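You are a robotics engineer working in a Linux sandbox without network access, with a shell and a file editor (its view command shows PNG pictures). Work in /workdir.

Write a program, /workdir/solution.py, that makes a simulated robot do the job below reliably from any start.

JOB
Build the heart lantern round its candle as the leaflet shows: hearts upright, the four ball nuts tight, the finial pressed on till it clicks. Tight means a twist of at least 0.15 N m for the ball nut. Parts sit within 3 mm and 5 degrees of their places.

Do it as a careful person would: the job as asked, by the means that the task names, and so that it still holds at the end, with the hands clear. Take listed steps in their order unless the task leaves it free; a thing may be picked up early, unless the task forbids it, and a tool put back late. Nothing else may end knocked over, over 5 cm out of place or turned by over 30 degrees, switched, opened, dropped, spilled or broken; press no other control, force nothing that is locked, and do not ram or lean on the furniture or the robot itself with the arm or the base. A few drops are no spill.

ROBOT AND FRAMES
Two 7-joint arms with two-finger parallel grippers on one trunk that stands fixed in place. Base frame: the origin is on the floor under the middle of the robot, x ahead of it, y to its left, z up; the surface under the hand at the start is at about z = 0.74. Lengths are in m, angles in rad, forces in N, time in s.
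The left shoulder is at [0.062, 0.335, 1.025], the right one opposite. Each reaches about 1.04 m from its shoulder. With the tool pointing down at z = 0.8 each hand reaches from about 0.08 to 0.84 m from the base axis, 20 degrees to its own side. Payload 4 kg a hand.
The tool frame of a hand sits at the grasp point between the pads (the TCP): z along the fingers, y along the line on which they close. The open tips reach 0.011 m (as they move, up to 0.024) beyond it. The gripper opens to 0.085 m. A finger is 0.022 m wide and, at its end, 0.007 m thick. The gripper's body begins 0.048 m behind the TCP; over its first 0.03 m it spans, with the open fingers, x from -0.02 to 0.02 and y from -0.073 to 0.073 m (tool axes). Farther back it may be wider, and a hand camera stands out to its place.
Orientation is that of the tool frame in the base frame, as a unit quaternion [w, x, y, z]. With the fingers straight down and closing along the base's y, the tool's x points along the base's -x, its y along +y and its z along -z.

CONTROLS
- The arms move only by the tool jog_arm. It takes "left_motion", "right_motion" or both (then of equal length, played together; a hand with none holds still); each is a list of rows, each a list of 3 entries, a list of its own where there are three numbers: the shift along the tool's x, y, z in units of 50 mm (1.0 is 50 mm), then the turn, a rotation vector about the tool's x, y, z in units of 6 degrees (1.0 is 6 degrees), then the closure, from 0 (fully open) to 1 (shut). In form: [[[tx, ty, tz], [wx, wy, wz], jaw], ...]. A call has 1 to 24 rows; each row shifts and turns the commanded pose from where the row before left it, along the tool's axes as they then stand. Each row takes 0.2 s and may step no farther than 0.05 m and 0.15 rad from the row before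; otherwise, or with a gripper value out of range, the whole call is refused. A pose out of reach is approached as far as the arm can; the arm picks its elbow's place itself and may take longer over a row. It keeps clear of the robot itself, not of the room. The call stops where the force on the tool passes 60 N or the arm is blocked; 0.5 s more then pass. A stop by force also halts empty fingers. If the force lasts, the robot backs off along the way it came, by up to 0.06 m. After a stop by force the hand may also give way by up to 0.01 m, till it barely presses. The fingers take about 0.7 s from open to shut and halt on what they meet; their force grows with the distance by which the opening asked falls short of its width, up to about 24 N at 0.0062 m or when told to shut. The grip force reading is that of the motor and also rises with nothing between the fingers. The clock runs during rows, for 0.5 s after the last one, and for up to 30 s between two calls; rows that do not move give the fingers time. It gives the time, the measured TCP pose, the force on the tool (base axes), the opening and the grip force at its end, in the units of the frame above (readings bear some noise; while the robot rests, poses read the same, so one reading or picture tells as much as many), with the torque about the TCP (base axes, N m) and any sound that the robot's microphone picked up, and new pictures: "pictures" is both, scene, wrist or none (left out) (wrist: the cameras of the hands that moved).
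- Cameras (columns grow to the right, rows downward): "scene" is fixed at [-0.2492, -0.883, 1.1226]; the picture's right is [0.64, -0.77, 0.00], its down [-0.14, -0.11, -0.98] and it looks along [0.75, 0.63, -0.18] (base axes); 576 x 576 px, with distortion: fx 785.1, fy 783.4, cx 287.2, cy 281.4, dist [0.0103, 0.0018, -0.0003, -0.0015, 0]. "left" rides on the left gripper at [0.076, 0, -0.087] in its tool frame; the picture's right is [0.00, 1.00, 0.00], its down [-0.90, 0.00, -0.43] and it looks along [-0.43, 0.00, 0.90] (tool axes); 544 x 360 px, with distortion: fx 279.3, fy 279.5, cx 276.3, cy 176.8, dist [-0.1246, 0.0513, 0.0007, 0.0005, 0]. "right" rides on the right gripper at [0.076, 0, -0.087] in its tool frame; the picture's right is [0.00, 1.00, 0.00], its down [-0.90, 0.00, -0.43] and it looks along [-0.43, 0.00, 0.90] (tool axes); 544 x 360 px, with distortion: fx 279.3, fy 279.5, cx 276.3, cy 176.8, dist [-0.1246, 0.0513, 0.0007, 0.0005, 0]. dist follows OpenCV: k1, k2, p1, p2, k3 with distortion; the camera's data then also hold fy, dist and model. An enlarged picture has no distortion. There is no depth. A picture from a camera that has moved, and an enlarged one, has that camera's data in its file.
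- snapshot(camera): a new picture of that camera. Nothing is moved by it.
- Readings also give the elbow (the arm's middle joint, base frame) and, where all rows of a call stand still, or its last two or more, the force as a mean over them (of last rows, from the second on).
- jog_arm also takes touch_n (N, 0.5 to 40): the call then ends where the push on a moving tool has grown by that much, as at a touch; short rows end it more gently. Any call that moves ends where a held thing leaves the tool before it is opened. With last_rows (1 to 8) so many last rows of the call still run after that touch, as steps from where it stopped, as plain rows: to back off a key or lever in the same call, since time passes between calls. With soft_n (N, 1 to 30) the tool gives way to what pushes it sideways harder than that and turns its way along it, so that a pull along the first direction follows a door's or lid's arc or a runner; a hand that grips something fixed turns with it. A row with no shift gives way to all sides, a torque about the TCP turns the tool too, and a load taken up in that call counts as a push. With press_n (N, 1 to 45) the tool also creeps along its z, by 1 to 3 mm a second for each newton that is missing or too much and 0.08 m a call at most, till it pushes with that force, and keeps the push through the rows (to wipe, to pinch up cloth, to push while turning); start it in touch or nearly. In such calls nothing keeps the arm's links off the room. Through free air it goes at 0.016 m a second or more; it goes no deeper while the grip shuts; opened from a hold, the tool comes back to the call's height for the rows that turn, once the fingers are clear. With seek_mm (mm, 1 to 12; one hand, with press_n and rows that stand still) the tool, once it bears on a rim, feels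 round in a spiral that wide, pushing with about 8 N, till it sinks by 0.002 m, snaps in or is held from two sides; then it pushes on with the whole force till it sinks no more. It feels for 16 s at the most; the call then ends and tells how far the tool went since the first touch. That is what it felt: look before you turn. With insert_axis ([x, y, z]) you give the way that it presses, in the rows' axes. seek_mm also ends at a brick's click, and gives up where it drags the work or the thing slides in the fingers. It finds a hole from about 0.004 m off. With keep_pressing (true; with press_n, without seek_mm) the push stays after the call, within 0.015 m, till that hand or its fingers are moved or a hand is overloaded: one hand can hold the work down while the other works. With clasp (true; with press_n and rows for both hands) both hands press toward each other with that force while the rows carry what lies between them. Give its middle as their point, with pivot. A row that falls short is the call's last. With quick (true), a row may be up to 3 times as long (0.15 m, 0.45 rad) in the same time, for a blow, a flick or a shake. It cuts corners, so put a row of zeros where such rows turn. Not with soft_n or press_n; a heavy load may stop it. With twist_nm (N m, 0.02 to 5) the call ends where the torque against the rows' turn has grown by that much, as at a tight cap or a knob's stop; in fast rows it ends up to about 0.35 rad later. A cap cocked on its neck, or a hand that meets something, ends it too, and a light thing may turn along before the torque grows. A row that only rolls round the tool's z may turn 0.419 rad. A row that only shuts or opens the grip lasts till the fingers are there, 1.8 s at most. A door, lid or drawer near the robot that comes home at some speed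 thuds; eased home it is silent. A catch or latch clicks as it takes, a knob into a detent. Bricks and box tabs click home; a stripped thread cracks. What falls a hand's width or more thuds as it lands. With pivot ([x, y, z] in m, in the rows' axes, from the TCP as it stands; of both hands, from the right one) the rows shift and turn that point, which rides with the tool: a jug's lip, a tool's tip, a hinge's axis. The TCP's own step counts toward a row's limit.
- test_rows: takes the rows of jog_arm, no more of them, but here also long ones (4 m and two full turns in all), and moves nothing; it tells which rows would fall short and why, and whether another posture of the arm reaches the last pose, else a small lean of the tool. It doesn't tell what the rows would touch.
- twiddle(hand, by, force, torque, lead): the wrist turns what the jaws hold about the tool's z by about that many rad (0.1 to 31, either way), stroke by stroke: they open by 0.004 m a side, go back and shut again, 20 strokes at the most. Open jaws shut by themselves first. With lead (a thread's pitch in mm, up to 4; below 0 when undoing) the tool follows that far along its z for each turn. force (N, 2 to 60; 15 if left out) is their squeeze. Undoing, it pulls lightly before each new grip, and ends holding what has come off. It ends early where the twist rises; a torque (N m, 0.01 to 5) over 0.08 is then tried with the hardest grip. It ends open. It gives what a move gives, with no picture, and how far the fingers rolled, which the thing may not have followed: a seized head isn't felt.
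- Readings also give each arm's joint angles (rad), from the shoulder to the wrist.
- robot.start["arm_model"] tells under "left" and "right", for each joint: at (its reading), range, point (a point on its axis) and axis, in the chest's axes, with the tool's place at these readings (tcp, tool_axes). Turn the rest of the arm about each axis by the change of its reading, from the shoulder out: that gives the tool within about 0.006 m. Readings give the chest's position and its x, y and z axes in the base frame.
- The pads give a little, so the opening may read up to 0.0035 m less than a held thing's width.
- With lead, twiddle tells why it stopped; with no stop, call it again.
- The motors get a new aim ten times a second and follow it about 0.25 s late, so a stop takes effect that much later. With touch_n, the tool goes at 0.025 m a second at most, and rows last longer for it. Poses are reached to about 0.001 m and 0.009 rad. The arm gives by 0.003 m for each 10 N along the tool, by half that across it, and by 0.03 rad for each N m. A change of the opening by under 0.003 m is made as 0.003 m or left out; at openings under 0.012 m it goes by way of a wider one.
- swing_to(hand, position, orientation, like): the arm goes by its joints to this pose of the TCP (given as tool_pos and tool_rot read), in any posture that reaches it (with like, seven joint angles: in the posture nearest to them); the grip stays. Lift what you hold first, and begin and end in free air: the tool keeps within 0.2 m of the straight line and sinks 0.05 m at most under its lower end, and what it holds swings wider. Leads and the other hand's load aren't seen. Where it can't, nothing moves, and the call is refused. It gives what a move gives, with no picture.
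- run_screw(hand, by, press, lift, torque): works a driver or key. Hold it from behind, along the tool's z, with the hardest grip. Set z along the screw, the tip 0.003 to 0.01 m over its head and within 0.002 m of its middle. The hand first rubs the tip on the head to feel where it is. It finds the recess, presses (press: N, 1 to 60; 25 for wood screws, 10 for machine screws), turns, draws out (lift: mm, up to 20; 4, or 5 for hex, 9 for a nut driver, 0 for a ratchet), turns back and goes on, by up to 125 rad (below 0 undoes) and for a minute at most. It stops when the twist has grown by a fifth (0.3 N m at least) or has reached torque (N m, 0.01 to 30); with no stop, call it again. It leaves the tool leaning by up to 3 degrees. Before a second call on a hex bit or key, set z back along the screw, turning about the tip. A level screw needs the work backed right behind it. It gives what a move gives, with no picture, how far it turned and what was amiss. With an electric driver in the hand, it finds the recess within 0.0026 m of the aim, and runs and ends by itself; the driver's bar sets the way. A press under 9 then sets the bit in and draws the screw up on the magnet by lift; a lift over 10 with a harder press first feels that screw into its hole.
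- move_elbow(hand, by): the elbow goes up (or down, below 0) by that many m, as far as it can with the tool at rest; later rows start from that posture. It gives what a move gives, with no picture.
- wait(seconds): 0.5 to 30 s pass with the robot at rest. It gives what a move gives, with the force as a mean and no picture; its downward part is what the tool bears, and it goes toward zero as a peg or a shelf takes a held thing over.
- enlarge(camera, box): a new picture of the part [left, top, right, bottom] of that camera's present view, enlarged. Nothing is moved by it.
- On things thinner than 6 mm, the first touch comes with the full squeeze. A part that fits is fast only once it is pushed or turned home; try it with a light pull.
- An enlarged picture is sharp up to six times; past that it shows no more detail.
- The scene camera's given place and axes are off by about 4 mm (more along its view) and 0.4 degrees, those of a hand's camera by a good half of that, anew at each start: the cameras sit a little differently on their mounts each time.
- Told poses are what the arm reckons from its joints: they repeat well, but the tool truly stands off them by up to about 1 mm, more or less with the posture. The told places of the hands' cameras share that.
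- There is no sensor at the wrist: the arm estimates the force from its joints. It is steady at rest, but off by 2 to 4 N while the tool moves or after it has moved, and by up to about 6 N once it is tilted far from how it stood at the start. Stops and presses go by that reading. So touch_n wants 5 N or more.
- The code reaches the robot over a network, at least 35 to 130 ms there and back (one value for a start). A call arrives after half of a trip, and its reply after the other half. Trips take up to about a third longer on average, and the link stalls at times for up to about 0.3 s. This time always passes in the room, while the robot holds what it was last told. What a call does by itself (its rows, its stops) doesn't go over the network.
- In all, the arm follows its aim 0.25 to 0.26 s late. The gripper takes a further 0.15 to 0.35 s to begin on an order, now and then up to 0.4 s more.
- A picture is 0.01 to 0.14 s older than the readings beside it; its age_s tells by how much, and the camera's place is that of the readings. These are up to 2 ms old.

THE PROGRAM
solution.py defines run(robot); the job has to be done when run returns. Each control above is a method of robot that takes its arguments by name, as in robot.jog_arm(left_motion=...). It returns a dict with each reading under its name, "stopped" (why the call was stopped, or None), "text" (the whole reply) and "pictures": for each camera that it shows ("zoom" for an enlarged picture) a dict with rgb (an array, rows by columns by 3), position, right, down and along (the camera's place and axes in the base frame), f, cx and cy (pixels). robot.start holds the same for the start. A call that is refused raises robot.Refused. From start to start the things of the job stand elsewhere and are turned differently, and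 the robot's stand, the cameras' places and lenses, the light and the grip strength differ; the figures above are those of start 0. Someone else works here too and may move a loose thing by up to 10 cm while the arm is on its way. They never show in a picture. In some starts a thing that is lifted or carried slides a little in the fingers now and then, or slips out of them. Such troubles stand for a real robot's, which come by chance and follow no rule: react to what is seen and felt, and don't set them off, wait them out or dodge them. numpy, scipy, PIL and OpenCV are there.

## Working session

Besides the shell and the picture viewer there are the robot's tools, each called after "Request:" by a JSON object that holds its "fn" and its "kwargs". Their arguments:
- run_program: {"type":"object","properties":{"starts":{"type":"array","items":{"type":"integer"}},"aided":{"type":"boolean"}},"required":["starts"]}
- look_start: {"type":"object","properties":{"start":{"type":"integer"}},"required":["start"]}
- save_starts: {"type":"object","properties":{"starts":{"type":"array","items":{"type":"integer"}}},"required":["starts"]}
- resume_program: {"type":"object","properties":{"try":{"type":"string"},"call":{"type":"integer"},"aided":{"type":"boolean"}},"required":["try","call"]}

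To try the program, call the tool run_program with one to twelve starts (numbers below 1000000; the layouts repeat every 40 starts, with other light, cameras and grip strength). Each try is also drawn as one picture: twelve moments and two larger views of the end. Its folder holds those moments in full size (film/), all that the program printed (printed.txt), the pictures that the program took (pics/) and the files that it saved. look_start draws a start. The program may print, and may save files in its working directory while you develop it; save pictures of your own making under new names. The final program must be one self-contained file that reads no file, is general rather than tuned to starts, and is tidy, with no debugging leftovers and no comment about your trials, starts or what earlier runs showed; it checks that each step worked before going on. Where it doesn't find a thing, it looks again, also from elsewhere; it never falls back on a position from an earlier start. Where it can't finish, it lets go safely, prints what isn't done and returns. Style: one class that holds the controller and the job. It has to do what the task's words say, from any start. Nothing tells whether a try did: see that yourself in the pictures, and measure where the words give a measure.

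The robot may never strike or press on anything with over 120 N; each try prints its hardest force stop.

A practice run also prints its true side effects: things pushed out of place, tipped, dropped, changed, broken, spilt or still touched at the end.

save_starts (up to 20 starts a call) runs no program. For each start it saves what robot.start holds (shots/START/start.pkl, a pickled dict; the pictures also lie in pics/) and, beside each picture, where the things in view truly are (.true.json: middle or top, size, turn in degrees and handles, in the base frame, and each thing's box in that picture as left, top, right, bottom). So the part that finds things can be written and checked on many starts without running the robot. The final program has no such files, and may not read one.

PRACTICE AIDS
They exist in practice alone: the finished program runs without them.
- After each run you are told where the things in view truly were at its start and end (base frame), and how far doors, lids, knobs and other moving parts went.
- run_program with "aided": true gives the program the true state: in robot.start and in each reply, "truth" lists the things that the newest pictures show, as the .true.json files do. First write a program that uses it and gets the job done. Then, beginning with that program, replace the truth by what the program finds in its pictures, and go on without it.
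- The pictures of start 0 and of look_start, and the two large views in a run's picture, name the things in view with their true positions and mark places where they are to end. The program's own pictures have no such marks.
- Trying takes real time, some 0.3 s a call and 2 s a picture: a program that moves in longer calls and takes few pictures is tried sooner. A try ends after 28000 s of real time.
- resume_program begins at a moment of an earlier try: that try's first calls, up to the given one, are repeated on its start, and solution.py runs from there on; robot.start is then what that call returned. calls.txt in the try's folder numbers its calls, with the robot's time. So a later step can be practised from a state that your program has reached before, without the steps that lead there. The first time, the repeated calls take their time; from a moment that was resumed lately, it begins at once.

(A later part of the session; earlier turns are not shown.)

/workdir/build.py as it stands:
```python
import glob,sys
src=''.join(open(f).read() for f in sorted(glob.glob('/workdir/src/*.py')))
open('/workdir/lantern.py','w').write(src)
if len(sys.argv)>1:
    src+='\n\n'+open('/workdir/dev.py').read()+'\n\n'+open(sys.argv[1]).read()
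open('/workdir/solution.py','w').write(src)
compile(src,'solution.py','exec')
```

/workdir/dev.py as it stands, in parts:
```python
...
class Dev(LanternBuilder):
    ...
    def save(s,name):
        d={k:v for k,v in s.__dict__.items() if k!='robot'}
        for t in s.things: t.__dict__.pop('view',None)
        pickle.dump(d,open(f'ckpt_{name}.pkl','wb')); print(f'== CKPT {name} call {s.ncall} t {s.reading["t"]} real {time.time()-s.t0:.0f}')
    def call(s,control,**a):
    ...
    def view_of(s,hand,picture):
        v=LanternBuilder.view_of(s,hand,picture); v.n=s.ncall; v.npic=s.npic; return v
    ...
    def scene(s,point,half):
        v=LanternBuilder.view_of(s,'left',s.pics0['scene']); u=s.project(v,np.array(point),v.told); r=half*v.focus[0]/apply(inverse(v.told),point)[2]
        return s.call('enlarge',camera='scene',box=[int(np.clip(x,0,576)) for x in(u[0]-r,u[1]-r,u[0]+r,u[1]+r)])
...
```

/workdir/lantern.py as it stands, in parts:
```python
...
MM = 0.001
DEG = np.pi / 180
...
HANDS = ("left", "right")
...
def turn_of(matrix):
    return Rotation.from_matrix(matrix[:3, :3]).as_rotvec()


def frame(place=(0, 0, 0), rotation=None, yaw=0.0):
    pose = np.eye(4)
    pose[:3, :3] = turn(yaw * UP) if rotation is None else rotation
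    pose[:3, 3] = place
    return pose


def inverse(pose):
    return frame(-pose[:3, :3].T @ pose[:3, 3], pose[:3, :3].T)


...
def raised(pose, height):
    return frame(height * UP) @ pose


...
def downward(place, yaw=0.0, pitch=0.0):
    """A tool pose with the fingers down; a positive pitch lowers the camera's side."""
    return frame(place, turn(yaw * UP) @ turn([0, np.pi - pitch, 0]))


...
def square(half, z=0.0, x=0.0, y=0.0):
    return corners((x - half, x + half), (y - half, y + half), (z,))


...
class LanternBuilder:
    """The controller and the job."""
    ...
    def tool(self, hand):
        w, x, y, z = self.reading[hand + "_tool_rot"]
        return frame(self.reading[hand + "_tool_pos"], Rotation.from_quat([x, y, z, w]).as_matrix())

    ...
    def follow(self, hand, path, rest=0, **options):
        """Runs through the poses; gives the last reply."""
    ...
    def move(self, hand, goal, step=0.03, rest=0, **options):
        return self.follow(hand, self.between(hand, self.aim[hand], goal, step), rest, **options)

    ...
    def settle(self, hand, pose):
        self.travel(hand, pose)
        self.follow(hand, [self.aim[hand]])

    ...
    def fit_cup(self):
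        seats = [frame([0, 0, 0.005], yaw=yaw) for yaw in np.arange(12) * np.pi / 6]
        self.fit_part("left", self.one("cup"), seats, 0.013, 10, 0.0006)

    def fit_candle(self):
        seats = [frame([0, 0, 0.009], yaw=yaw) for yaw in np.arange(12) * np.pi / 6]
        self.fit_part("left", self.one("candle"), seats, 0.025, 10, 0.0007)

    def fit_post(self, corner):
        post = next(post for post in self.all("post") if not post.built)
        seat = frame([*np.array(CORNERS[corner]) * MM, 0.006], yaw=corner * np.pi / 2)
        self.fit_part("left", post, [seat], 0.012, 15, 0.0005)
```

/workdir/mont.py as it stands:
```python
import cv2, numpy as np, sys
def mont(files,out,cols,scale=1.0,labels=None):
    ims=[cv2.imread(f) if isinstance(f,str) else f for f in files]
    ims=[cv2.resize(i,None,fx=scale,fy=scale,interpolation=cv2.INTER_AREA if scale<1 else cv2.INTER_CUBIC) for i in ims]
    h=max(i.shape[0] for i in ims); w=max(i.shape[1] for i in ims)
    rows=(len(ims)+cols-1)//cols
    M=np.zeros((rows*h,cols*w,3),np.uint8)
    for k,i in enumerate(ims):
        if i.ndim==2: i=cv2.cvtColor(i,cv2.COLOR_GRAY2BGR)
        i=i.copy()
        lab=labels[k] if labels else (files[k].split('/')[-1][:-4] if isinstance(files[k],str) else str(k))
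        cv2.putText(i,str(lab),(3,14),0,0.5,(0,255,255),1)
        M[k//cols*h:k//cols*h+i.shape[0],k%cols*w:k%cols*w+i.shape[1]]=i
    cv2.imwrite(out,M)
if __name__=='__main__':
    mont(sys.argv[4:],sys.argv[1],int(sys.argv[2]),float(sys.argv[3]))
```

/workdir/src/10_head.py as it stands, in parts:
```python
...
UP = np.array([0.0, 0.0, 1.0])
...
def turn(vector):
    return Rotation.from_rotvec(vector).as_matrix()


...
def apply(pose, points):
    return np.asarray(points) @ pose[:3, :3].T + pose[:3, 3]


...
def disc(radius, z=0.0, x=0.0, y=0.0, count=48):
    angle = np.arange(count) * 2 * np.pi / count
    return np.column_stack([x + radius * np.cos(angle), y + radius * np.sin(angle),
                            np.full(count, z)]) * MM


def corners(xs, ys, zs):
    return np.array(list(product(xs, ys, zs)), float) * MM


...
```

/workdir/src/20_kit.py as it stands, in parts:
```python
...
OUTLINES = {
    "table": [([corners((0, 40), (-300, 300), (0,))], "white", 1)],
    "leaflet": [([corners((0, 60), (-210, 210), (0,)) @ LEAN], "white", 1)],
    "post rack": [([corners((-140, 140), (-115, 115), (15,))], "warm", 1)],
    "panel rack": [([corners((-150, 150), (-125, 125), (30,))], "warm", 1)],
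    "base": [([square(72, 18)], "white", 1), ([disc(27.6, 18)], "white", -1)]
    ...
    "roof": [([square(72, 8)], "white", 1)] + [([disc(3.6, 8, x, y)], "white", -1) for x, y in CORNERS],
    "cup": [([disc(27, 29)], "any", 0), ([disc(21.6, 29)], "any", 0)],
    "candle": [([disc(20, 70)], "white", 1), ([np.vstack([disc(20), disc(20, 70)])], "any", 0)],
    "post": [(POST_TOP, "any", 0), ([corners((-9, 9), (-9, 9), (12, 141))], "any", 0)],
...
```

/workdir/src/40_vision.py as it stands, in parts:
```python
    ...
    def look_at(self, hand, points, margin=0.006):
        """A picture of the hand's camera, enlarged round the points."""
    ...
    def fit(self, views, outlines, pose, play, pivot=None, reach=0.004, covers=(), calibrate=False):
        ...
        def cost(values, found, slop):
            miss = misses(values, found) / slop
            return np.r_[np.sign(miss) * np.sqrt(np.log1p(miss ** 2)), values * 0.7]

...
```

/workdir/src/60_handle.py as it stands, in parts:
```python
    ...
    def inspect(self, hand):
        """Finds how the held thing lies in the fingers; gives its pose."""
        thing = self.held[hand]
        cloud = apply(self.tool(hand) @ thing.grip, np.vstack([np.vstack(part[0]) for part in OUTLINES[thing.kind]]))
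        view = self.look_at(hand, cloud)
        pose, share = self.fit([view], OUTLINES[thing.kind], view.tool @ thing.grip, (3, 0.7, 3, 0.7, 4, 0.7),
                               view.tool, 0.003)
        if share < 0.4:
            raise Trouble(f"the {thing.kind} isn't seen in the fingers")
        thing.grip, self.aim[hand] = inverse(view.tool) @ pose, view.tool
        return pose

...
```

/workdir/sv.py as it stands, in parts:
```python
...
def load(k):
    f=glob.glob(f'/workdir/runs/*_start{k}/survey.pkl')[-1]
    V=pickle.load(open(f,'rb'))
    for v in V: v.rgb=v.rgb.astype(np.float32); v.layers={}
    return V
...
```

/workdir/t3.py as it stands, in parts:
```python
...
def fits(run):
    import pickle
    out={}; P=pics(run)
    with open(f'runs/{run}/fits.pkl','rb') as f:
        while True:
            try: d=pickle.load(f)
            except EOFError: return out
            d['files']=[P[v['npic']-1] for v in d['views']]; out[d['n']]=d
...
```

View /workdir/v/a.png

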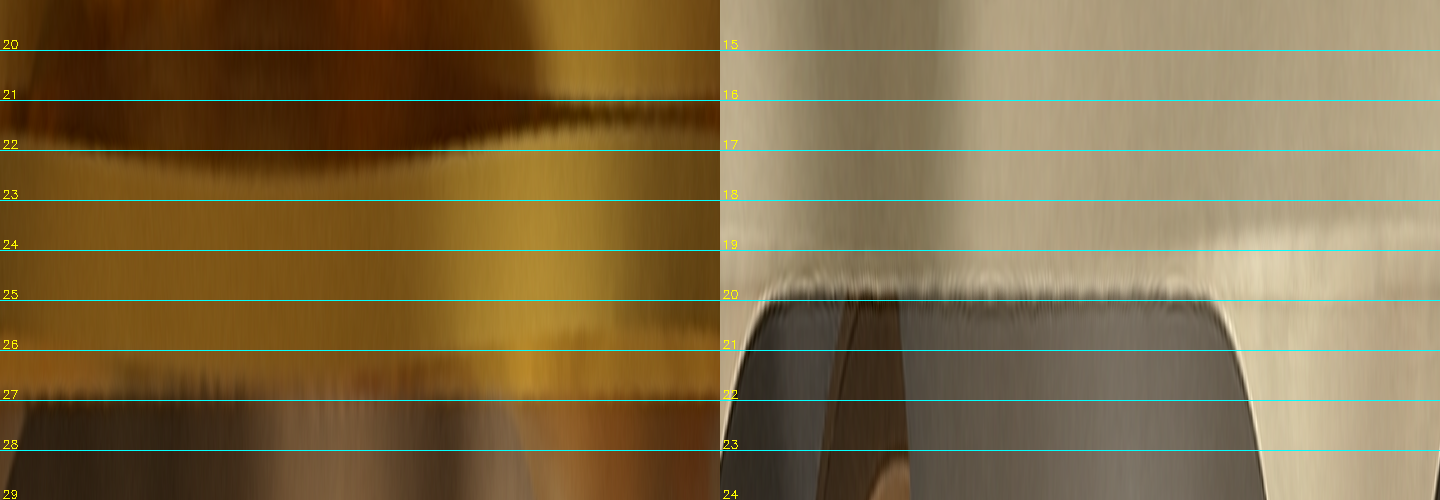

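```bash
cd /workdir && python3 - <<'EOF'
s=open('src/10_head.py').read()
s=s.replace("    return Rotation.from_rotvec(vector).as_matrix()","    return cv2.Rodrigues(np.array(vector, float))[0]")
s=s.replace('''def corners(xs''','''def drum(radius, height):
    """A cylinder with chamfered rims."""
    return np.vstack([disc(radius - 1), disc(radius, 1), disc(radius, height - 1), disc(radius - 1, height)])


def corners(xs''')
open('src/10_head.py','w').write(s)
s=open('src/20_kit.py').read()
s=s.replace('"cup": [([disc(27, 29)], "any", 0), ([disc(21.6, 29)], "any", 0)]','"cup": [([disc(26, 29)], "any", 0), ([disc(22, 29)], "any", 0), ([drum(27, 29)], "any", 0)]')
s=s.replace('"candle": [([disc(20, 70)], "white", 1), ([np.vstack([disc(20), disc(20, 70)])], "any", 0)]','"candle": [([disc(20, 69)], "white", 1), ([drum(20, 70)], "any", 0)]')
open('src/20_kit.py','w').write(s)
s=open('src/40_vision.py').read()
s=s.replace("return np.r_[np.sign(miss) * np.sqrt(np.log1p(miss ** 2)), values * 0.7]","return np.r_[np.sign(miss) * np.sqrt(np.log1p(miss ** 2) * 40 * len(views) / len(miss)), values]")
open('src/40_vision.py','w').write(s)
s=open('src/60_handle.py').read()
s=s.replace("(3, 0.7, 3, 0.7, 4, 0.7)","(3, 0.7, 2, 0.7, 2, 0.7)")
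s=s.replace('''        cloud = apply(self.tool(hand) @ thing.grip, np.vstack([np.vstack(part[0]) for part in OUTLINES[thing.kind]]))
''','''        cloud = apply(self.tool(hand) @ thing.grip, np.vstack([np.vstack(part[0]) for part in OUTLINES[thing.kind]]))
''')
open('src/60_handle.py','w').write(s)
EOF
grep -n "jog_arm\|enlarge" runs/010_start1/calls.txt | sed -n '1,3p;100,104p' | cut -c1-150; wc -l runs/010_start1/calls.txt
cat > x_a.py <<'EOF'
def run(robot):
    s=Dev(robot,'base'); s.verbose=False
    s.fit_cup(); s.fit_candle(); s.save('candle'); s.verbose=True
    for c in range(4): s.fit_post(c); s.verbose=False
    s.save('posts')
    s.scene(s.site[:3,3]+0.08*UP,0.12)
EOF
python3 build.py x_a.py; sed -n 103,106p runs/010_start1/calls.txt | cut -c1-200
```

```text
1:1 1.4 s jog_arm
3:3 8.1 s jog_arm
4:4 9.0 s jog_arm
110:110 161.3 s jog_arm
111:111 163.2 s jog_arm
112:112 164.5 s jog_arm
113:113 165.3 s jog_arm
114:114 167.6 s jog_arm
149 runs/010_start1/calls.txt
103 152.3 s jog_arm
104 153.8 s jog_arm
105 155.3 s jog_arm
106 157.3 s jog_arm
```

Request:
{"fn": "resume_program", "kwargs": {"try": "010_start1", "call": 104}}

```text
start 1: the program crashed; ended at 154 s after 0 calls; force stops 0; side effects: none; picture: runs/011_start1/film.png
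truly, at the start (base frame, m): lantern base middle [0.563, -0.055, 0.749], turned -108.0 degrees; corner post middle [0.651, 0.381, 0.821], turned -91.0 degrees; red heart panel middle [0.679, -0.27, 0.807], turned -93.0 degrees; corner post middle [0.65, 0.323, 0.821], turned -91.0 degrees; pink heart panel middle [0.672, -0.398, 0.807], turned -93.0 degrees; corner post middle [0.648, 0.265, 0.821], turned -91.0 degrees; red heart panel middle [0.617, -0.395, 0.807], turned -93.0 degrees; corner post middle [0.647, 0.207, 0.821], turned -91.0 degrees; pink heart panel middle [0.624, -0.268, 0.807], turned -93.0 degrees; gold candle cup middle [0.554, 0.296, 0.769], turned -91.0 degrees; battery pillar candle middle [0.556, 0.376, 0.799], turned -91.0 degrees; lantern roof middle [0.489, -0.325, 0.787], turned -93.0 degrees; ball nut middle [0.377, 0.24, 0.751], turned 86.0 degrees; ball nut middle [0.657, 0.459, 0.751], turned -107.0 degrees; ball nut middle [0.441, -0.03, 0.751], turned 80.0 degrees; ball nut middle [0.382, 0.05, 0.751], turned 29.0 degrees
truly, at the end (base frame, m): lantern base middle [0.491, -0.011, 0.749], turned -90.0 degrees; corner post middle [0.651, 0.381, 0.821], turned -91.0 degrees; red heart panel middle [0.679, -0.27, 0.807], turned -93.0 degrees; corner post middle [0.65, 0.323, 0.821], turned -91.0 degrees; pink heart panel middle [0.672, -0.398, 0.807], turned -93.0 degrees; corner post middle [0.648, 0.265, 0.821], turned -91.0 degrees; red heart panel middle [0.617, -0.395, 0.807], turned -93.0 degrees; corner post middle [0.647, 0.207, 0.821], turned -91.0 degrees; pink heart panel middle [0.624, -0.268, 0.807], turned -93.0 degrees; gold candle cup middle [0.554, 0.296, 0.769], turned -91.0 degrees; battery pillar candle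 middle [0.556, 0.376, 0.799], turned -91.0 degrees; lantern roof middle [0.489, -0.325, 0.787], turned -93.0 degrees; ball nut middle [0.377, 0.24, 0.751], turned 86.0 degrees; ball nut middle [0.657, 0.459, 0.751], turned -107.0 degrees; ball nut middle [0.464, 0.309, 0.766], turned 110.0 degrees; ball nut middle [0.484, 0.239, 0.766], turned 59.0 degrees
Traceback (most recent call last):
  File "solution.py", line 1043, in run
    s=Dev(robot,'base'); s.verbose=False
  File "solution.py", line 997, in __init__
    s.__dict__.update(pickle.load(open(f'/workdir/ckpt/{resume}.pkl','rb'))); s.robot=robot
                                  ~~~~^^^^^^^^^^^^^^^^^^^^^^^^^^^^^^^^^^^^
FileNotFoundError: [Errno 2] No such file or directory: '/workdir/ckpt/base.pkl'
```

```bash
cd /workdir && sed -i "s#open(f'/workdir/ckpt/{resume}.pkl','rb')#open('/workdir/runs/%s/ckpt_%s.pkl'%tuple(resume.split('/')),'rb')#" dev.py && sed -i "s#Dev(robot,'base')#Dev(robot,'010_start1/base')#" x_a.py && python3 build.py x_a.py
```

```text
(no output)
```

Request:
{"fn": "resume_program", "kwargs": {"try": "010_start1", "call": 104}}

```text
start 1: the program ran to its end; ended at 332 s after 159 calls; force stops 0; side effects: none; picture: runs/012_start1/film.png
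truly, at the start (base frame, m): lantern base middle [0.563, -0.055, 0.749], turned -108.0 degrees; corner post middle [0.651, 0.381, 0.821], turned -91.0 degrees; red heart panel middle [0.679, -0.27, 0.807], turned -93.0 degrees; corner post middle [0.65, 0.323, 0.821], turned -91.0 degrees; pink heart panel middle [0.672, -0.398, 0.807], turned -93.0 degrees; corner post middle [0.648, 0.265, 0.821], turned -91.0 degrees; red heart panel middle [0.617, -0.395, 0.807], turned -93.0 degrees; corner post middle [0.647, 0.207, 0.821], turned -91.0 degrees; pink heart panel middle [0.624, -0.268, 0.807], turned -93.0 degrees; gold candle cup middle [0.554, 0.296, 0.769], turned -91.0 degrees; battery pillar candle middle [0.556, 0.376, 0.799], turned -91.0 degrees; lantern roof middle [0.489, -0.325, 0.787], turned -93.0 degrees; ball nut middle [0.377, 0.24, 0.751], turned 86.0 degrees; ball nut middle [0.657, 0.459, 0.751], turned -107.0 degrees; ball nut middle [0.441, -0.03, 0.751], turned 80.0 degrees; ball nut middle [0.382, 0.05, 0.751], turned 29.0 degrees
truly, at the end (base frame, m): lantern base middle [0.492, -0.011, 0.749], turned -90.0 degrees; corner post middle [0.436, 0.044, 0.824], turned 91.0 degrees; red heart panel middle [0.679, -0.27, 0.807], turned -93.0 degrees; corner post middle [0.546, 0.044, 0.824], turned 1.0 degrees; pink heart panel middle [0.672, -0.398, 0.807], turned -93.0 degrees; corner post middle [0.547, -0.066, 0.824], turned -91.0 degrees; red heart panel middle [0.617, -0.395, 0.807], turned -93.0 degrees; corner post middle [0.437, -0.066, 0.824], turned -180.0 degrees; pink heart panel middle [0.624, -0.268, 0.807], turned -93.0 degrees; gold candle cup middle [0.491, -0.011, 0.759], turned -91.0 degrees; battery pillar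 candle middle [0.491, -0.011, 0.793], turned -121.0 degrees; lantern roof middle [0.489, -0.325, 0.787], turned -93.0 degrees; ball nut middle [0.377, 0.24, 0.751], turned 86.0 degrees; ball nut middle [0.657, 0.459, 0.751], turned -107.0 degrees; ball nut middle [0.464, 0.309, 0.766], turned 110.0 degrees; ball nut middle [0.484, 0.239, 0.766], turned 59.0 degrees
-0.   0.2] q0.88
  #163 t225 l  (437.2,-66.2,901.7) y-0.3 t0.3 F [0.9, 0.3, -0.6] Mz 0.03 w18.0 q-0.0,-0.8   
  fit22 inspect #164 (435.8,-64.9,761.8) y-0.3 t0.3 d [ 0.1 -0.   0.1] q0.87
  #165 t227 l  (437.3,-66.3,901.2) y-0.3 t0.3 F [-0.1, 1.2, -0.8] Mz -0.13 w18.0 q-0.0,-0.8   
  fit23 inspect #166 (436.8,-66.0,761.3) y-0.2 t0.3 d [ 0. -0.  0.] q0.86
  #167 t228 l  (435.9,-65.9,900.6) y-0.3 t0.3 F [0.4, 0.7, -0.9] Mz -0.08 w18.0 q-0.0,-0.8   
  fit24 inspect #168 (434.3,-64.6,760.4) y-0.2 t0.3 d [-0.  -0.  -0.4] q0.89
  #169 t229 l  (437.8,-66.5,901.0) y-0.3 t0.3 F [0.6, 0.4, -0.9] Mz -0.03 w18.0 q-0.0,-0.8   
  #170 t231 l  (438.3,-67.3,897.0) y-0.3 t0.2 F [1.3, 1.8, 0.9] Mz 0.04 w18.0 q-0.0,-0.8 {'touch_n': 15} STOP 4: touch 
  #171 t232 l  (435.8,-64.7,911.1) y-0.3 t0.3 F [1.5, 0.9, -1.6] Mz -0.14 w18.0 q-0.0,-0.8   
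  #172 t233 l  (435.7,-64.4,930.6) y-0.3 t0.3 F [1.7, 0.1, -1.2] Mz -0.06 w18.0 q-0.0,-0.8   
  #173 t234 l  (436.4,-65.0,911.4) y-0.3 t0.2 F [2.4, 0.5, -2.5] Mz 0.02 w18.0 q-0.0,-0.8   
  #174 t234 l  (436.2,-64.8,911.4) y-0.3 t0.2 F [2.1, 0.8, -2.6] Mz 0.02 w18.0 q-0.0,-0.8   
  fit25 sight_base #175 (491.1,-11.1,740.0) y-0.3 t0.0 d [-0.2 -0.2  0. ] q1.00
  fit26 inspect #176 (433.7,-63.2,771.3) y-0.0 t0.8 d [-1.1  0.6  0.5] q0.91
  #177 t236 l  (436.1,-66.3,900.2) y-0.8 t0.3 F [1.9, 0.7, -0.2] Mz 0.16 w18.0 q-0.0,-0.8   
  fit27 inspect #178 (434.5,-65.5,761.3) y-0.7 t0.4 d [ 0.1 -0.   0.6] q0.92
  #179 t238 l  (436.5,-66.9,900.3) y-0.3 t0.8 F [1.7, 1.6, -1.1] Mz 0.12 w18.0 q-0.0,-0.8   
  fit28 inspect #180 (435.8,-66.9,761.4) y-0.2 t0.4 d [-0.3 -0.1  0.1] q0.89
  #181 t239 l  (436.0,-66.7,900.3) y-0.3 t1.1 F [1.0, 1.3, -1.0] Mz -0.03 w18.0 q-0.0,-0.8   
  fit29 inspect #182 (436.4,-66.0,760.4) y-0.1 t0.4 d [ 0.  -0.  -0.7] q0.86
  #183 t240 l  (436.2,-66.8,900.2) y-0.8 t0.6 F [0.6, 1.2, -1.7] Mz -0.1 w18.0 q-0.0,-0.8   
  fit30 inspect #184 (435.6,-65.3,761.0) y-0.7 t0.4 d [-0.   0.1  0.1] q0.87
  #185 t242 l  (436.4,-67.0,900.8) y-0.2 t0.6 F [1.1, 1.4, -1.7] Mz -0.14 w18.0 q-0.0,-0.8   
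  #186 t243 l  (436.9,-65.9,886.2) y-0.5 t0.6 F [-0.6, 3.0, 10.7] Mz 0.1 w18.0 q-0.0,-0.8 {'touch_n': 15}  
  #187 t245 l  (436.7,-65.7,886.2) y-0.5 t0.6 F [0.7, 0.8, 0.8] Mz 0.07 w34.1 q-0.0,-0.8   
  #188 t246 l  (437.0,-66.1,929.9) y-0.5 t0.8 F [1.6, 0.3, -1.0] Mz -0.09 w34.1 q-0.0,-0.8   
  #260 t329 l  (437.4,41.8,886.3) y-89.4 t0.7 F [0.5, 1.0, 0.3] Mz 0.01 w18.0 q-0.4,0.7 {'touch_n': 15} STOP 5: touch 
== CKPT posts call 262 t 331.8 real 546
```

```bash
cd /workdir && cat > x_b.py <<'EOF'
def run(robot):
    s=Dev(robot,'012_start1/posts'); s.verbose=False
    h='left'; P=downward([0.44,-0.066,0.98],np.pi); s.settle(h,P)
    def rep(tag):
        v=s.look_at(h,apply(s.aim[h],square(5))); e=v.tool[:3,3]-s.aim[h][:3,3]; r=turn_of(v.tool[:3,:3]@s.aim[h][:3,:3].T)/DEG
        foot=(apply(v.tool,.14*UP)-apply(s.aim[h],.14*UP))*1e3
        print(tag,'e %5.2f %5.2f %5.2f'%tuple(e*1e3),'r %5.2f %5.2f %5.2f'%tuple(r),'foot %5.2f %5.2f'%tuple(foot[:2]),'rd %4.1f %4.1f %4.1f'%tuple((s.tool(h)[:3,3]-v.tool[:3,3])*1e3))
    def go(d,rest=1): s.follow(h,[frame(np.array(d)*MM)@s.aim[h]],rest)
    rep('0 ')
    for k in range(3): go([0,0,0]); rep('z0')
    s.call('wait',seconds=3); rep('w ')
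    for d,t in(([.5,0,0],'+x'),([-.5,0,0],'-x'),([0,.5,0],'+y'),([0,-.5,0],'-y')):
        for k in range(4): go(d); rep(t)
    for k in range(3):
        go([0,0,10]); rep('up'); go([0,0,-10]); rep('dn')
    for k in range(4):
        s.move(h,raised(s.aim[h],-.003),step=.005,touch_n=8); rep('ft')
EOF
python3 build.py x_b.py; grep -n "^159 \|^262 " runs/012_start1/calls.txt; tail -2 runs/012_start1/calls.txt; head -3 runs/012_start1/calls.txt
```

```text
159:159 222.6 s enlarge
262:262 331.8 s jog_arm
262 331.8 s jog_arm
263 331.9 s enlarge
1 1.4 s jog_arm
2 2.7 s move_elbow
3 8.1 s jog_arm
```

Request:
{"fn": "resume_program", "kwargs": {"try": "012_start1", "call": 262}}

```text
start 1: the program ran to its end; ended at 375 s after 64 calls; force stops 0; side effects: none; picture: runs/013_start1/film.png
truly, at the start (base frame, m): lantern base middle [0.563, -0.055, 0.749], turned -108.0 degrees; corner post middle [0.651, 0.381, 0.821], turned -91.0 degrees; red heart panel middle [0.679, -0.27, 0.807], turned -93.0 degrees; corner post middle [0.65, 0.323, 0.821], turned -91.0 degrees; pink heart panel middle [0.672, -0.398, 0.807], turned -93.0 degrees; corner post middle [0.648, 0.265, 0.821], turned -91.0 degrees; red heart panel middle [0.617, -0.395, 0.807], turned -93.0 degrees; corner post middle [0.647, 0.207, 0.821], turned -91.0 degrees; pink heart panel middle [0.624, -0.268, 0.807], turned -93.0 degrees; gold candle cup middle [0.554, 0.296, 0.769], turned -91.0 degrees; battery pillar candle middle [0.556, 0.376, 0.799], turned -91.0 degrees; lantern roof middle [0.489, -0.325, 0.787], turned -93.0 degrees; ball nut middle [0.377, 0.24, 0.751], turned 86.0 degrees; ball nut middle [0.657, 0.459, 0.751], turned -107.0 degrees; ball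 nut middle [0.441, -0.03, 0.751], turned 80.0 degrees; ball nut middle [0.382, 0.05, 0.751], turned 29.0 degrees
truly, at the end (base frame, m): lantern base middle [0.492, -0.011, 0.749], turned -90.0 degrees; corner post middle [0.436, 0.044, 0.824], turned 91.0 degrees; red heart panel middle [0.679, -0.27, 0.807], turned -93.0 degrees; corner post middle [0.546, 0.044, 0.824], turned 1.0 degrees; pink heart panel middle [0.672, -0.398, 0.807], turned -93.0 degrees; corner post middle [0.547, -0.066, 0.824], turned -91.0 degrees; red heart panel middle [0.617, -0.395, 0.807], turned -93.0 degrees; corner post middle [0.437, -0.066, 0.824], turned -180.0 degrees; pink heart panel middle [0.624, -0.268, 0.807], turned -93.0 degrees; gold candle cup middle [0.491, -0.011, 0.759], turned -91.0 degrees; battery pillar candle middle [0.491, -0.011, 0.793], turned -121.0 degrees; lantern roof middle [0.489, -0.325, 0.787], turned -93.0 degrees; ball nut middle [0.377, 0.24, 0.751], turned 86.0 degrees; ball nut middle [0.657, 0.459, 0.751], turned -107.0 degrees; ball nut middle [0.464, 0.309, 0.766], turned 110.0 degrees; ball nut middle [0.484, 0.239, 0.766], turned 59.0 degrees
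0  e -0.99  1.71  0.11 r -0.36  0.46 -0.42 foot -2.12  0.83 rd  0.8 -0.7 -0.1
z0 e -0.90  1.72  0.02 r -0.36  0.47 -0.42 foot -2.04  0.85 rd  0.7 -0.7 -0.0
z0 e -0.90  1.72  0.01 r -0.36  0.46 -0.42 foot -2.03  0.84 rd  0.7 -0.7 -0.0
z0 e -1.00  1.72  0.02 r -0.36  0.47 -0.42 foot -2.15  0.84 rd  0.8 -0.7 -0.0
w  e -1.00  1.71  0.02 r -0.36  0.47 -0.42 foot -2.15  0.83 rd  0.8 -0.7 -0.0
+x e -1.40  1.71  0.01 r -0.36  0.46 -0.42 foot -2.53  0.83 rd  0.7 -0.7 -0.0
+x e -2.00  1.72  0.02 r -0.36  0.47 -0.42 foot -3.14  0.85 rd  0.8 -0.7 -0.0
+x e -0.84  1.82 -0.15 r -0.35  0.49 -0.41 foot -2.03  0.96 rd  0.8 -0.8  0.1
+x e -1.32  1.81  0.03 r -0.36  0.48 -0.42 foot -2.48  0.93 rd  0.8 -0.8  0.1
-x e -0.82  1.81  0.03 r -0.36  0.48 -0.42 foot -1.99  0.94 rd  0.7 -0.8 -0.0
-x e -1.79  1.81 -0.09 r -0.36  0.46 -0.42 foot -2.91  0.93 rd  0.7 -1.1 -0.0
-x e -1.21  1.83 -0.18 r -0.35  0.47 -0.42 foot -2.36  0.97 rd  0.6 -1.0 -0.0
-x e -0.70  1.82 -0.19 r -0.35  0.46 -0.42 foot -1.83  0.96 rd  0.6 -1.1 -0.0
+y e -1.49  2.12  0.01 r -0.36  0.46 -0.42 foot -2.61  1.25 rd  0.4 -0.9  0.1
+y e -1.40  1.53 -0.08 r -0.35  0.47 -0.42 foot -2.55  0.69 rd  0.3 -0.9  0.1
+y e -0.72  1.70 -0.17 r -0.38  0.48 -0.43 foot -1.89  0.78 rd  0.5 -0.8  0.4
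+y e -1.71  1.72  0.12 r -0.36  0.47 -0.42 foot -2.86  0.84 rd  0.8 -0.7 -0.0
-y e -1.72  2.13 -0.07 r -0.35  0.48 -0.42 foot -2.89  1.27 rd  0.8 -0.7  0.1
-y e -1.30  1.23  0.52 r -0.35  0.46 -0.42 foot -2.44  0.37 rd  0.5 -0.9 -0.1
-y e -1.30  1.82  0.62 r -0.36  0.46 -0.42 foot -2.44  0.94 rd  0.6 -0.9 -0.2
-y e -1.30  2.32  0.52 r -0.36  0.47 -0.42 foot -2.45  1.45 rd  0.6 -0.9 -0.1
up e -1.38  2.41 -0.10 r -0.36  0.45 -0.42 foot -2.48  1.54 rd  0.6 -0.8  0.0
dn e -1.32  2.32  0.13 r -0.36  0.48 -0.43 foot -2.49  1.45 rd  0.5 -0.8  0.2
up e -0.90  1.99  0.52 r -0.38  0.47 -0.42 foot -2.05  1.07 rd  0.6 -1.0  0.1
dn e -0.72  2.10  0.23 r -0.36  0.48 -0.41 foot -1.88  1.22 rd  0.6 -1.2 -0.1
up e -1.11  1.92  0.42 r -0.37  0.47 -0.43 foot -2.26  1.02 rd  0.6 -0.9  0.3
dn e -1.32  2.33  0.24 r -0.35  0.48 -0.42 foot -2.50  1.47 rd  0.8 -1.2 -0.1
ft e -1.11  1.84  0.13 r -0.34  0.47 -0.42 foot -2.27  1.01 rd  0.4 -0.7 -0.0
ft e -1.35  2.15  0.16 r -0.34  0.50 -0.42 foot -2.56  1.34 rd  0.7 -1.1  0.0
ft e -1.12  1.96 -0.27 r -0.34  0.48 -0.43 foot -2.29  1.14 rd  0.7 -0.8 -0.1
ft e -0.99  1.83  0.11 r -0.36  0.46 -0.43 foot -2.11  0.96 rd  1.0 -1.0  0.1
```

```bash
cd /workdir
cat > t4b.py <<'EOF'
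from t3 import *
import pickle
for k in (0,1,2,9,13):
    d=pickle.load(open(f'shots/{k}/start.pkl','rb'))
    s=LanternBuilder(SimpleNamespace(start=d))
    for h in HANDS:
        v=s.view_of(h,d['pictures'][h]); M=inverse(s.tool(h))@v.tool; print(k,h,(M[:3,3]*1e3).round(2),(turn_of(M)/DEG).round(2),v.focus,v.rgb.shape)
F=fits('012_start1')
for n,d in F.items():
    if d['pivot'] is not None:
        G=inverse(d['pivot'])@d['out'][0]; top=apply(G,[0,0,.14] if len(d['outlines'][0][0])>1 else [0,0,0])
        if n%3==0: print(n,(top*1e3).round(2),(turn_of(G[:3,:3]@np.diag([1,-1,-1]))[:2]/DEG).round(2),(G[:2,2]/DEG).round(2),round(d['out'][1],2))
EOF
python3 t4b.py; grep -o "#[0-9]* t[0-9]* l  ([-0-9.,]*) y[-0-9.]*" runs/012_start1/printed.txt | head -3; python3 mont.py v/a.png 3 0.62 runs/012_start1/fit0{03,09,10,21,22,26}*.jpg
```

```text
0 left [-0.11  1.12  0.1 ] [ 0.07  0.04 -0.08] [279.3 279.5] (360, 544, 3)
0 right [-0.18  0.23 -0.18] [ 0.05  0.01 -0.  ] [279.3 279.5] (360, 544, 3)
1 left [ 0.9   0.86 -0.  ] [0.05 0.12 0.05] [279.3 279.5] (360, 544, 3)
1 right [ 0.31 -0.07 -0.  ] [0.03 0.08 0.04] [279.3 279.5] (360, 544, 3)
2 left [-0.01  0.85  0.29] [-0.02 -0.01  0.03] [279.3 279.5] (360, 544, 3)
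2 right [0.24 0.15 0.14] [-0.08  0.03  0.05] [279.3 279.5] (360, 544, 3)
9 left [-0.27 -0.61  0.12] [-0.06 -0.1   0.04] [279.3 279.5] (360, 544, 3)
9 right [-0.07 -0.11 -0.06] [-0.04 -0.05 -0.02] [279.3 279.5] (360, 544, 3)
13 left [-0.78  0.72  0.42] [0.08 0.01 0.07] [279.3 279.5] (360, 544, 3)
13 right [ 0.28 -0.36  0.06] [0.1  0.05 0.11] [279.3 279.5] (360, 544, 3)
15 [5.000e-02 5.000e-02 6.581e+01] [-0.19 -0.46] [ 0.46 -0.19] 0.67
21 [-0.36  0.09 -0.09] [-0.    0.02] [-0.02 -0.  ] 0.88
24 [-0.55  0.17  0.16] [0.01 0.14] [-0.14  0.01] 0.89
27 [ 0.17  0.23 -0.91] [ 0.26 -0.57] [0.57 0.26] 0.92
30 [-0.12  0.21 -0.43] [ 0.24 -0.56] [0.56 0.24] 0.87
33 [-0.93  0.37  0.1 ] [ 0.54 -0.25] [-0.34  0.16] 0.89
36 [-1.    0.2   0.19] [0.57 0.  ] [-0.37  0.  ] 0.9
42 [-0.04 -0.27 -0.27] [-0.39  0.04] [-0.25  0.02] 0.9
45 [-0.15  0.08  0.01] [0.06 0.15] [-0.15  0.06] 0.92
48 [-0.36  0.05 -0.33] [0.01 0.62] [-0.62  0.01] 0.9
#121 t173 l  (491.9,-12.2,781.6) y-45.5
#144 t200 l  (492.1,-11.7,815.1) y-30.4
#147 t204 l  (492.0,-11.9,944.0) y-30.4[ WARN:0@0.009] global loadsave.cpp:275 findDecoder imread_('runs/012_start1/fit003*.jpg'): can't open/read file: check file path/integrity
Traceback (most recent call last):
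  File "/workdir/mont.py", line 16, in <module>
    mont(sys.argv[4:],sys.argv[1],int(sys.argv[2]),float(sys.argv[3]))
    ~~~~^^^^^^^^^^^^^^^^^^^^^^^^^^^^^^^^^^^^^^^^^^^^^^^^^^^^^^^^^^^^^^
  File "/workdir/mont.py", line 4, in mont
    ims=[cv2.resize(i,None,fx=scale,fy=scale,interpolation=cv2.INTER_AREA if scale<1 else cv2.INTER_CUBIC) for i in ims]
         ~~~~~~~~~~^^^^^^^^^^^^^^^^^^^^^^^^^^^^^^^^^^^^^^^^^^^^^^^^^^^^^^^^^^^^^^^^^^^^^^^^^^^^^^^^^^^^^^^
cv2.error: OpenCV(4.12.0) /io/opencv/modules/imgproc/src/resize.cpp:4208: error: (-215:Assertion failed) !ssize.empty() in function 'resize'
```

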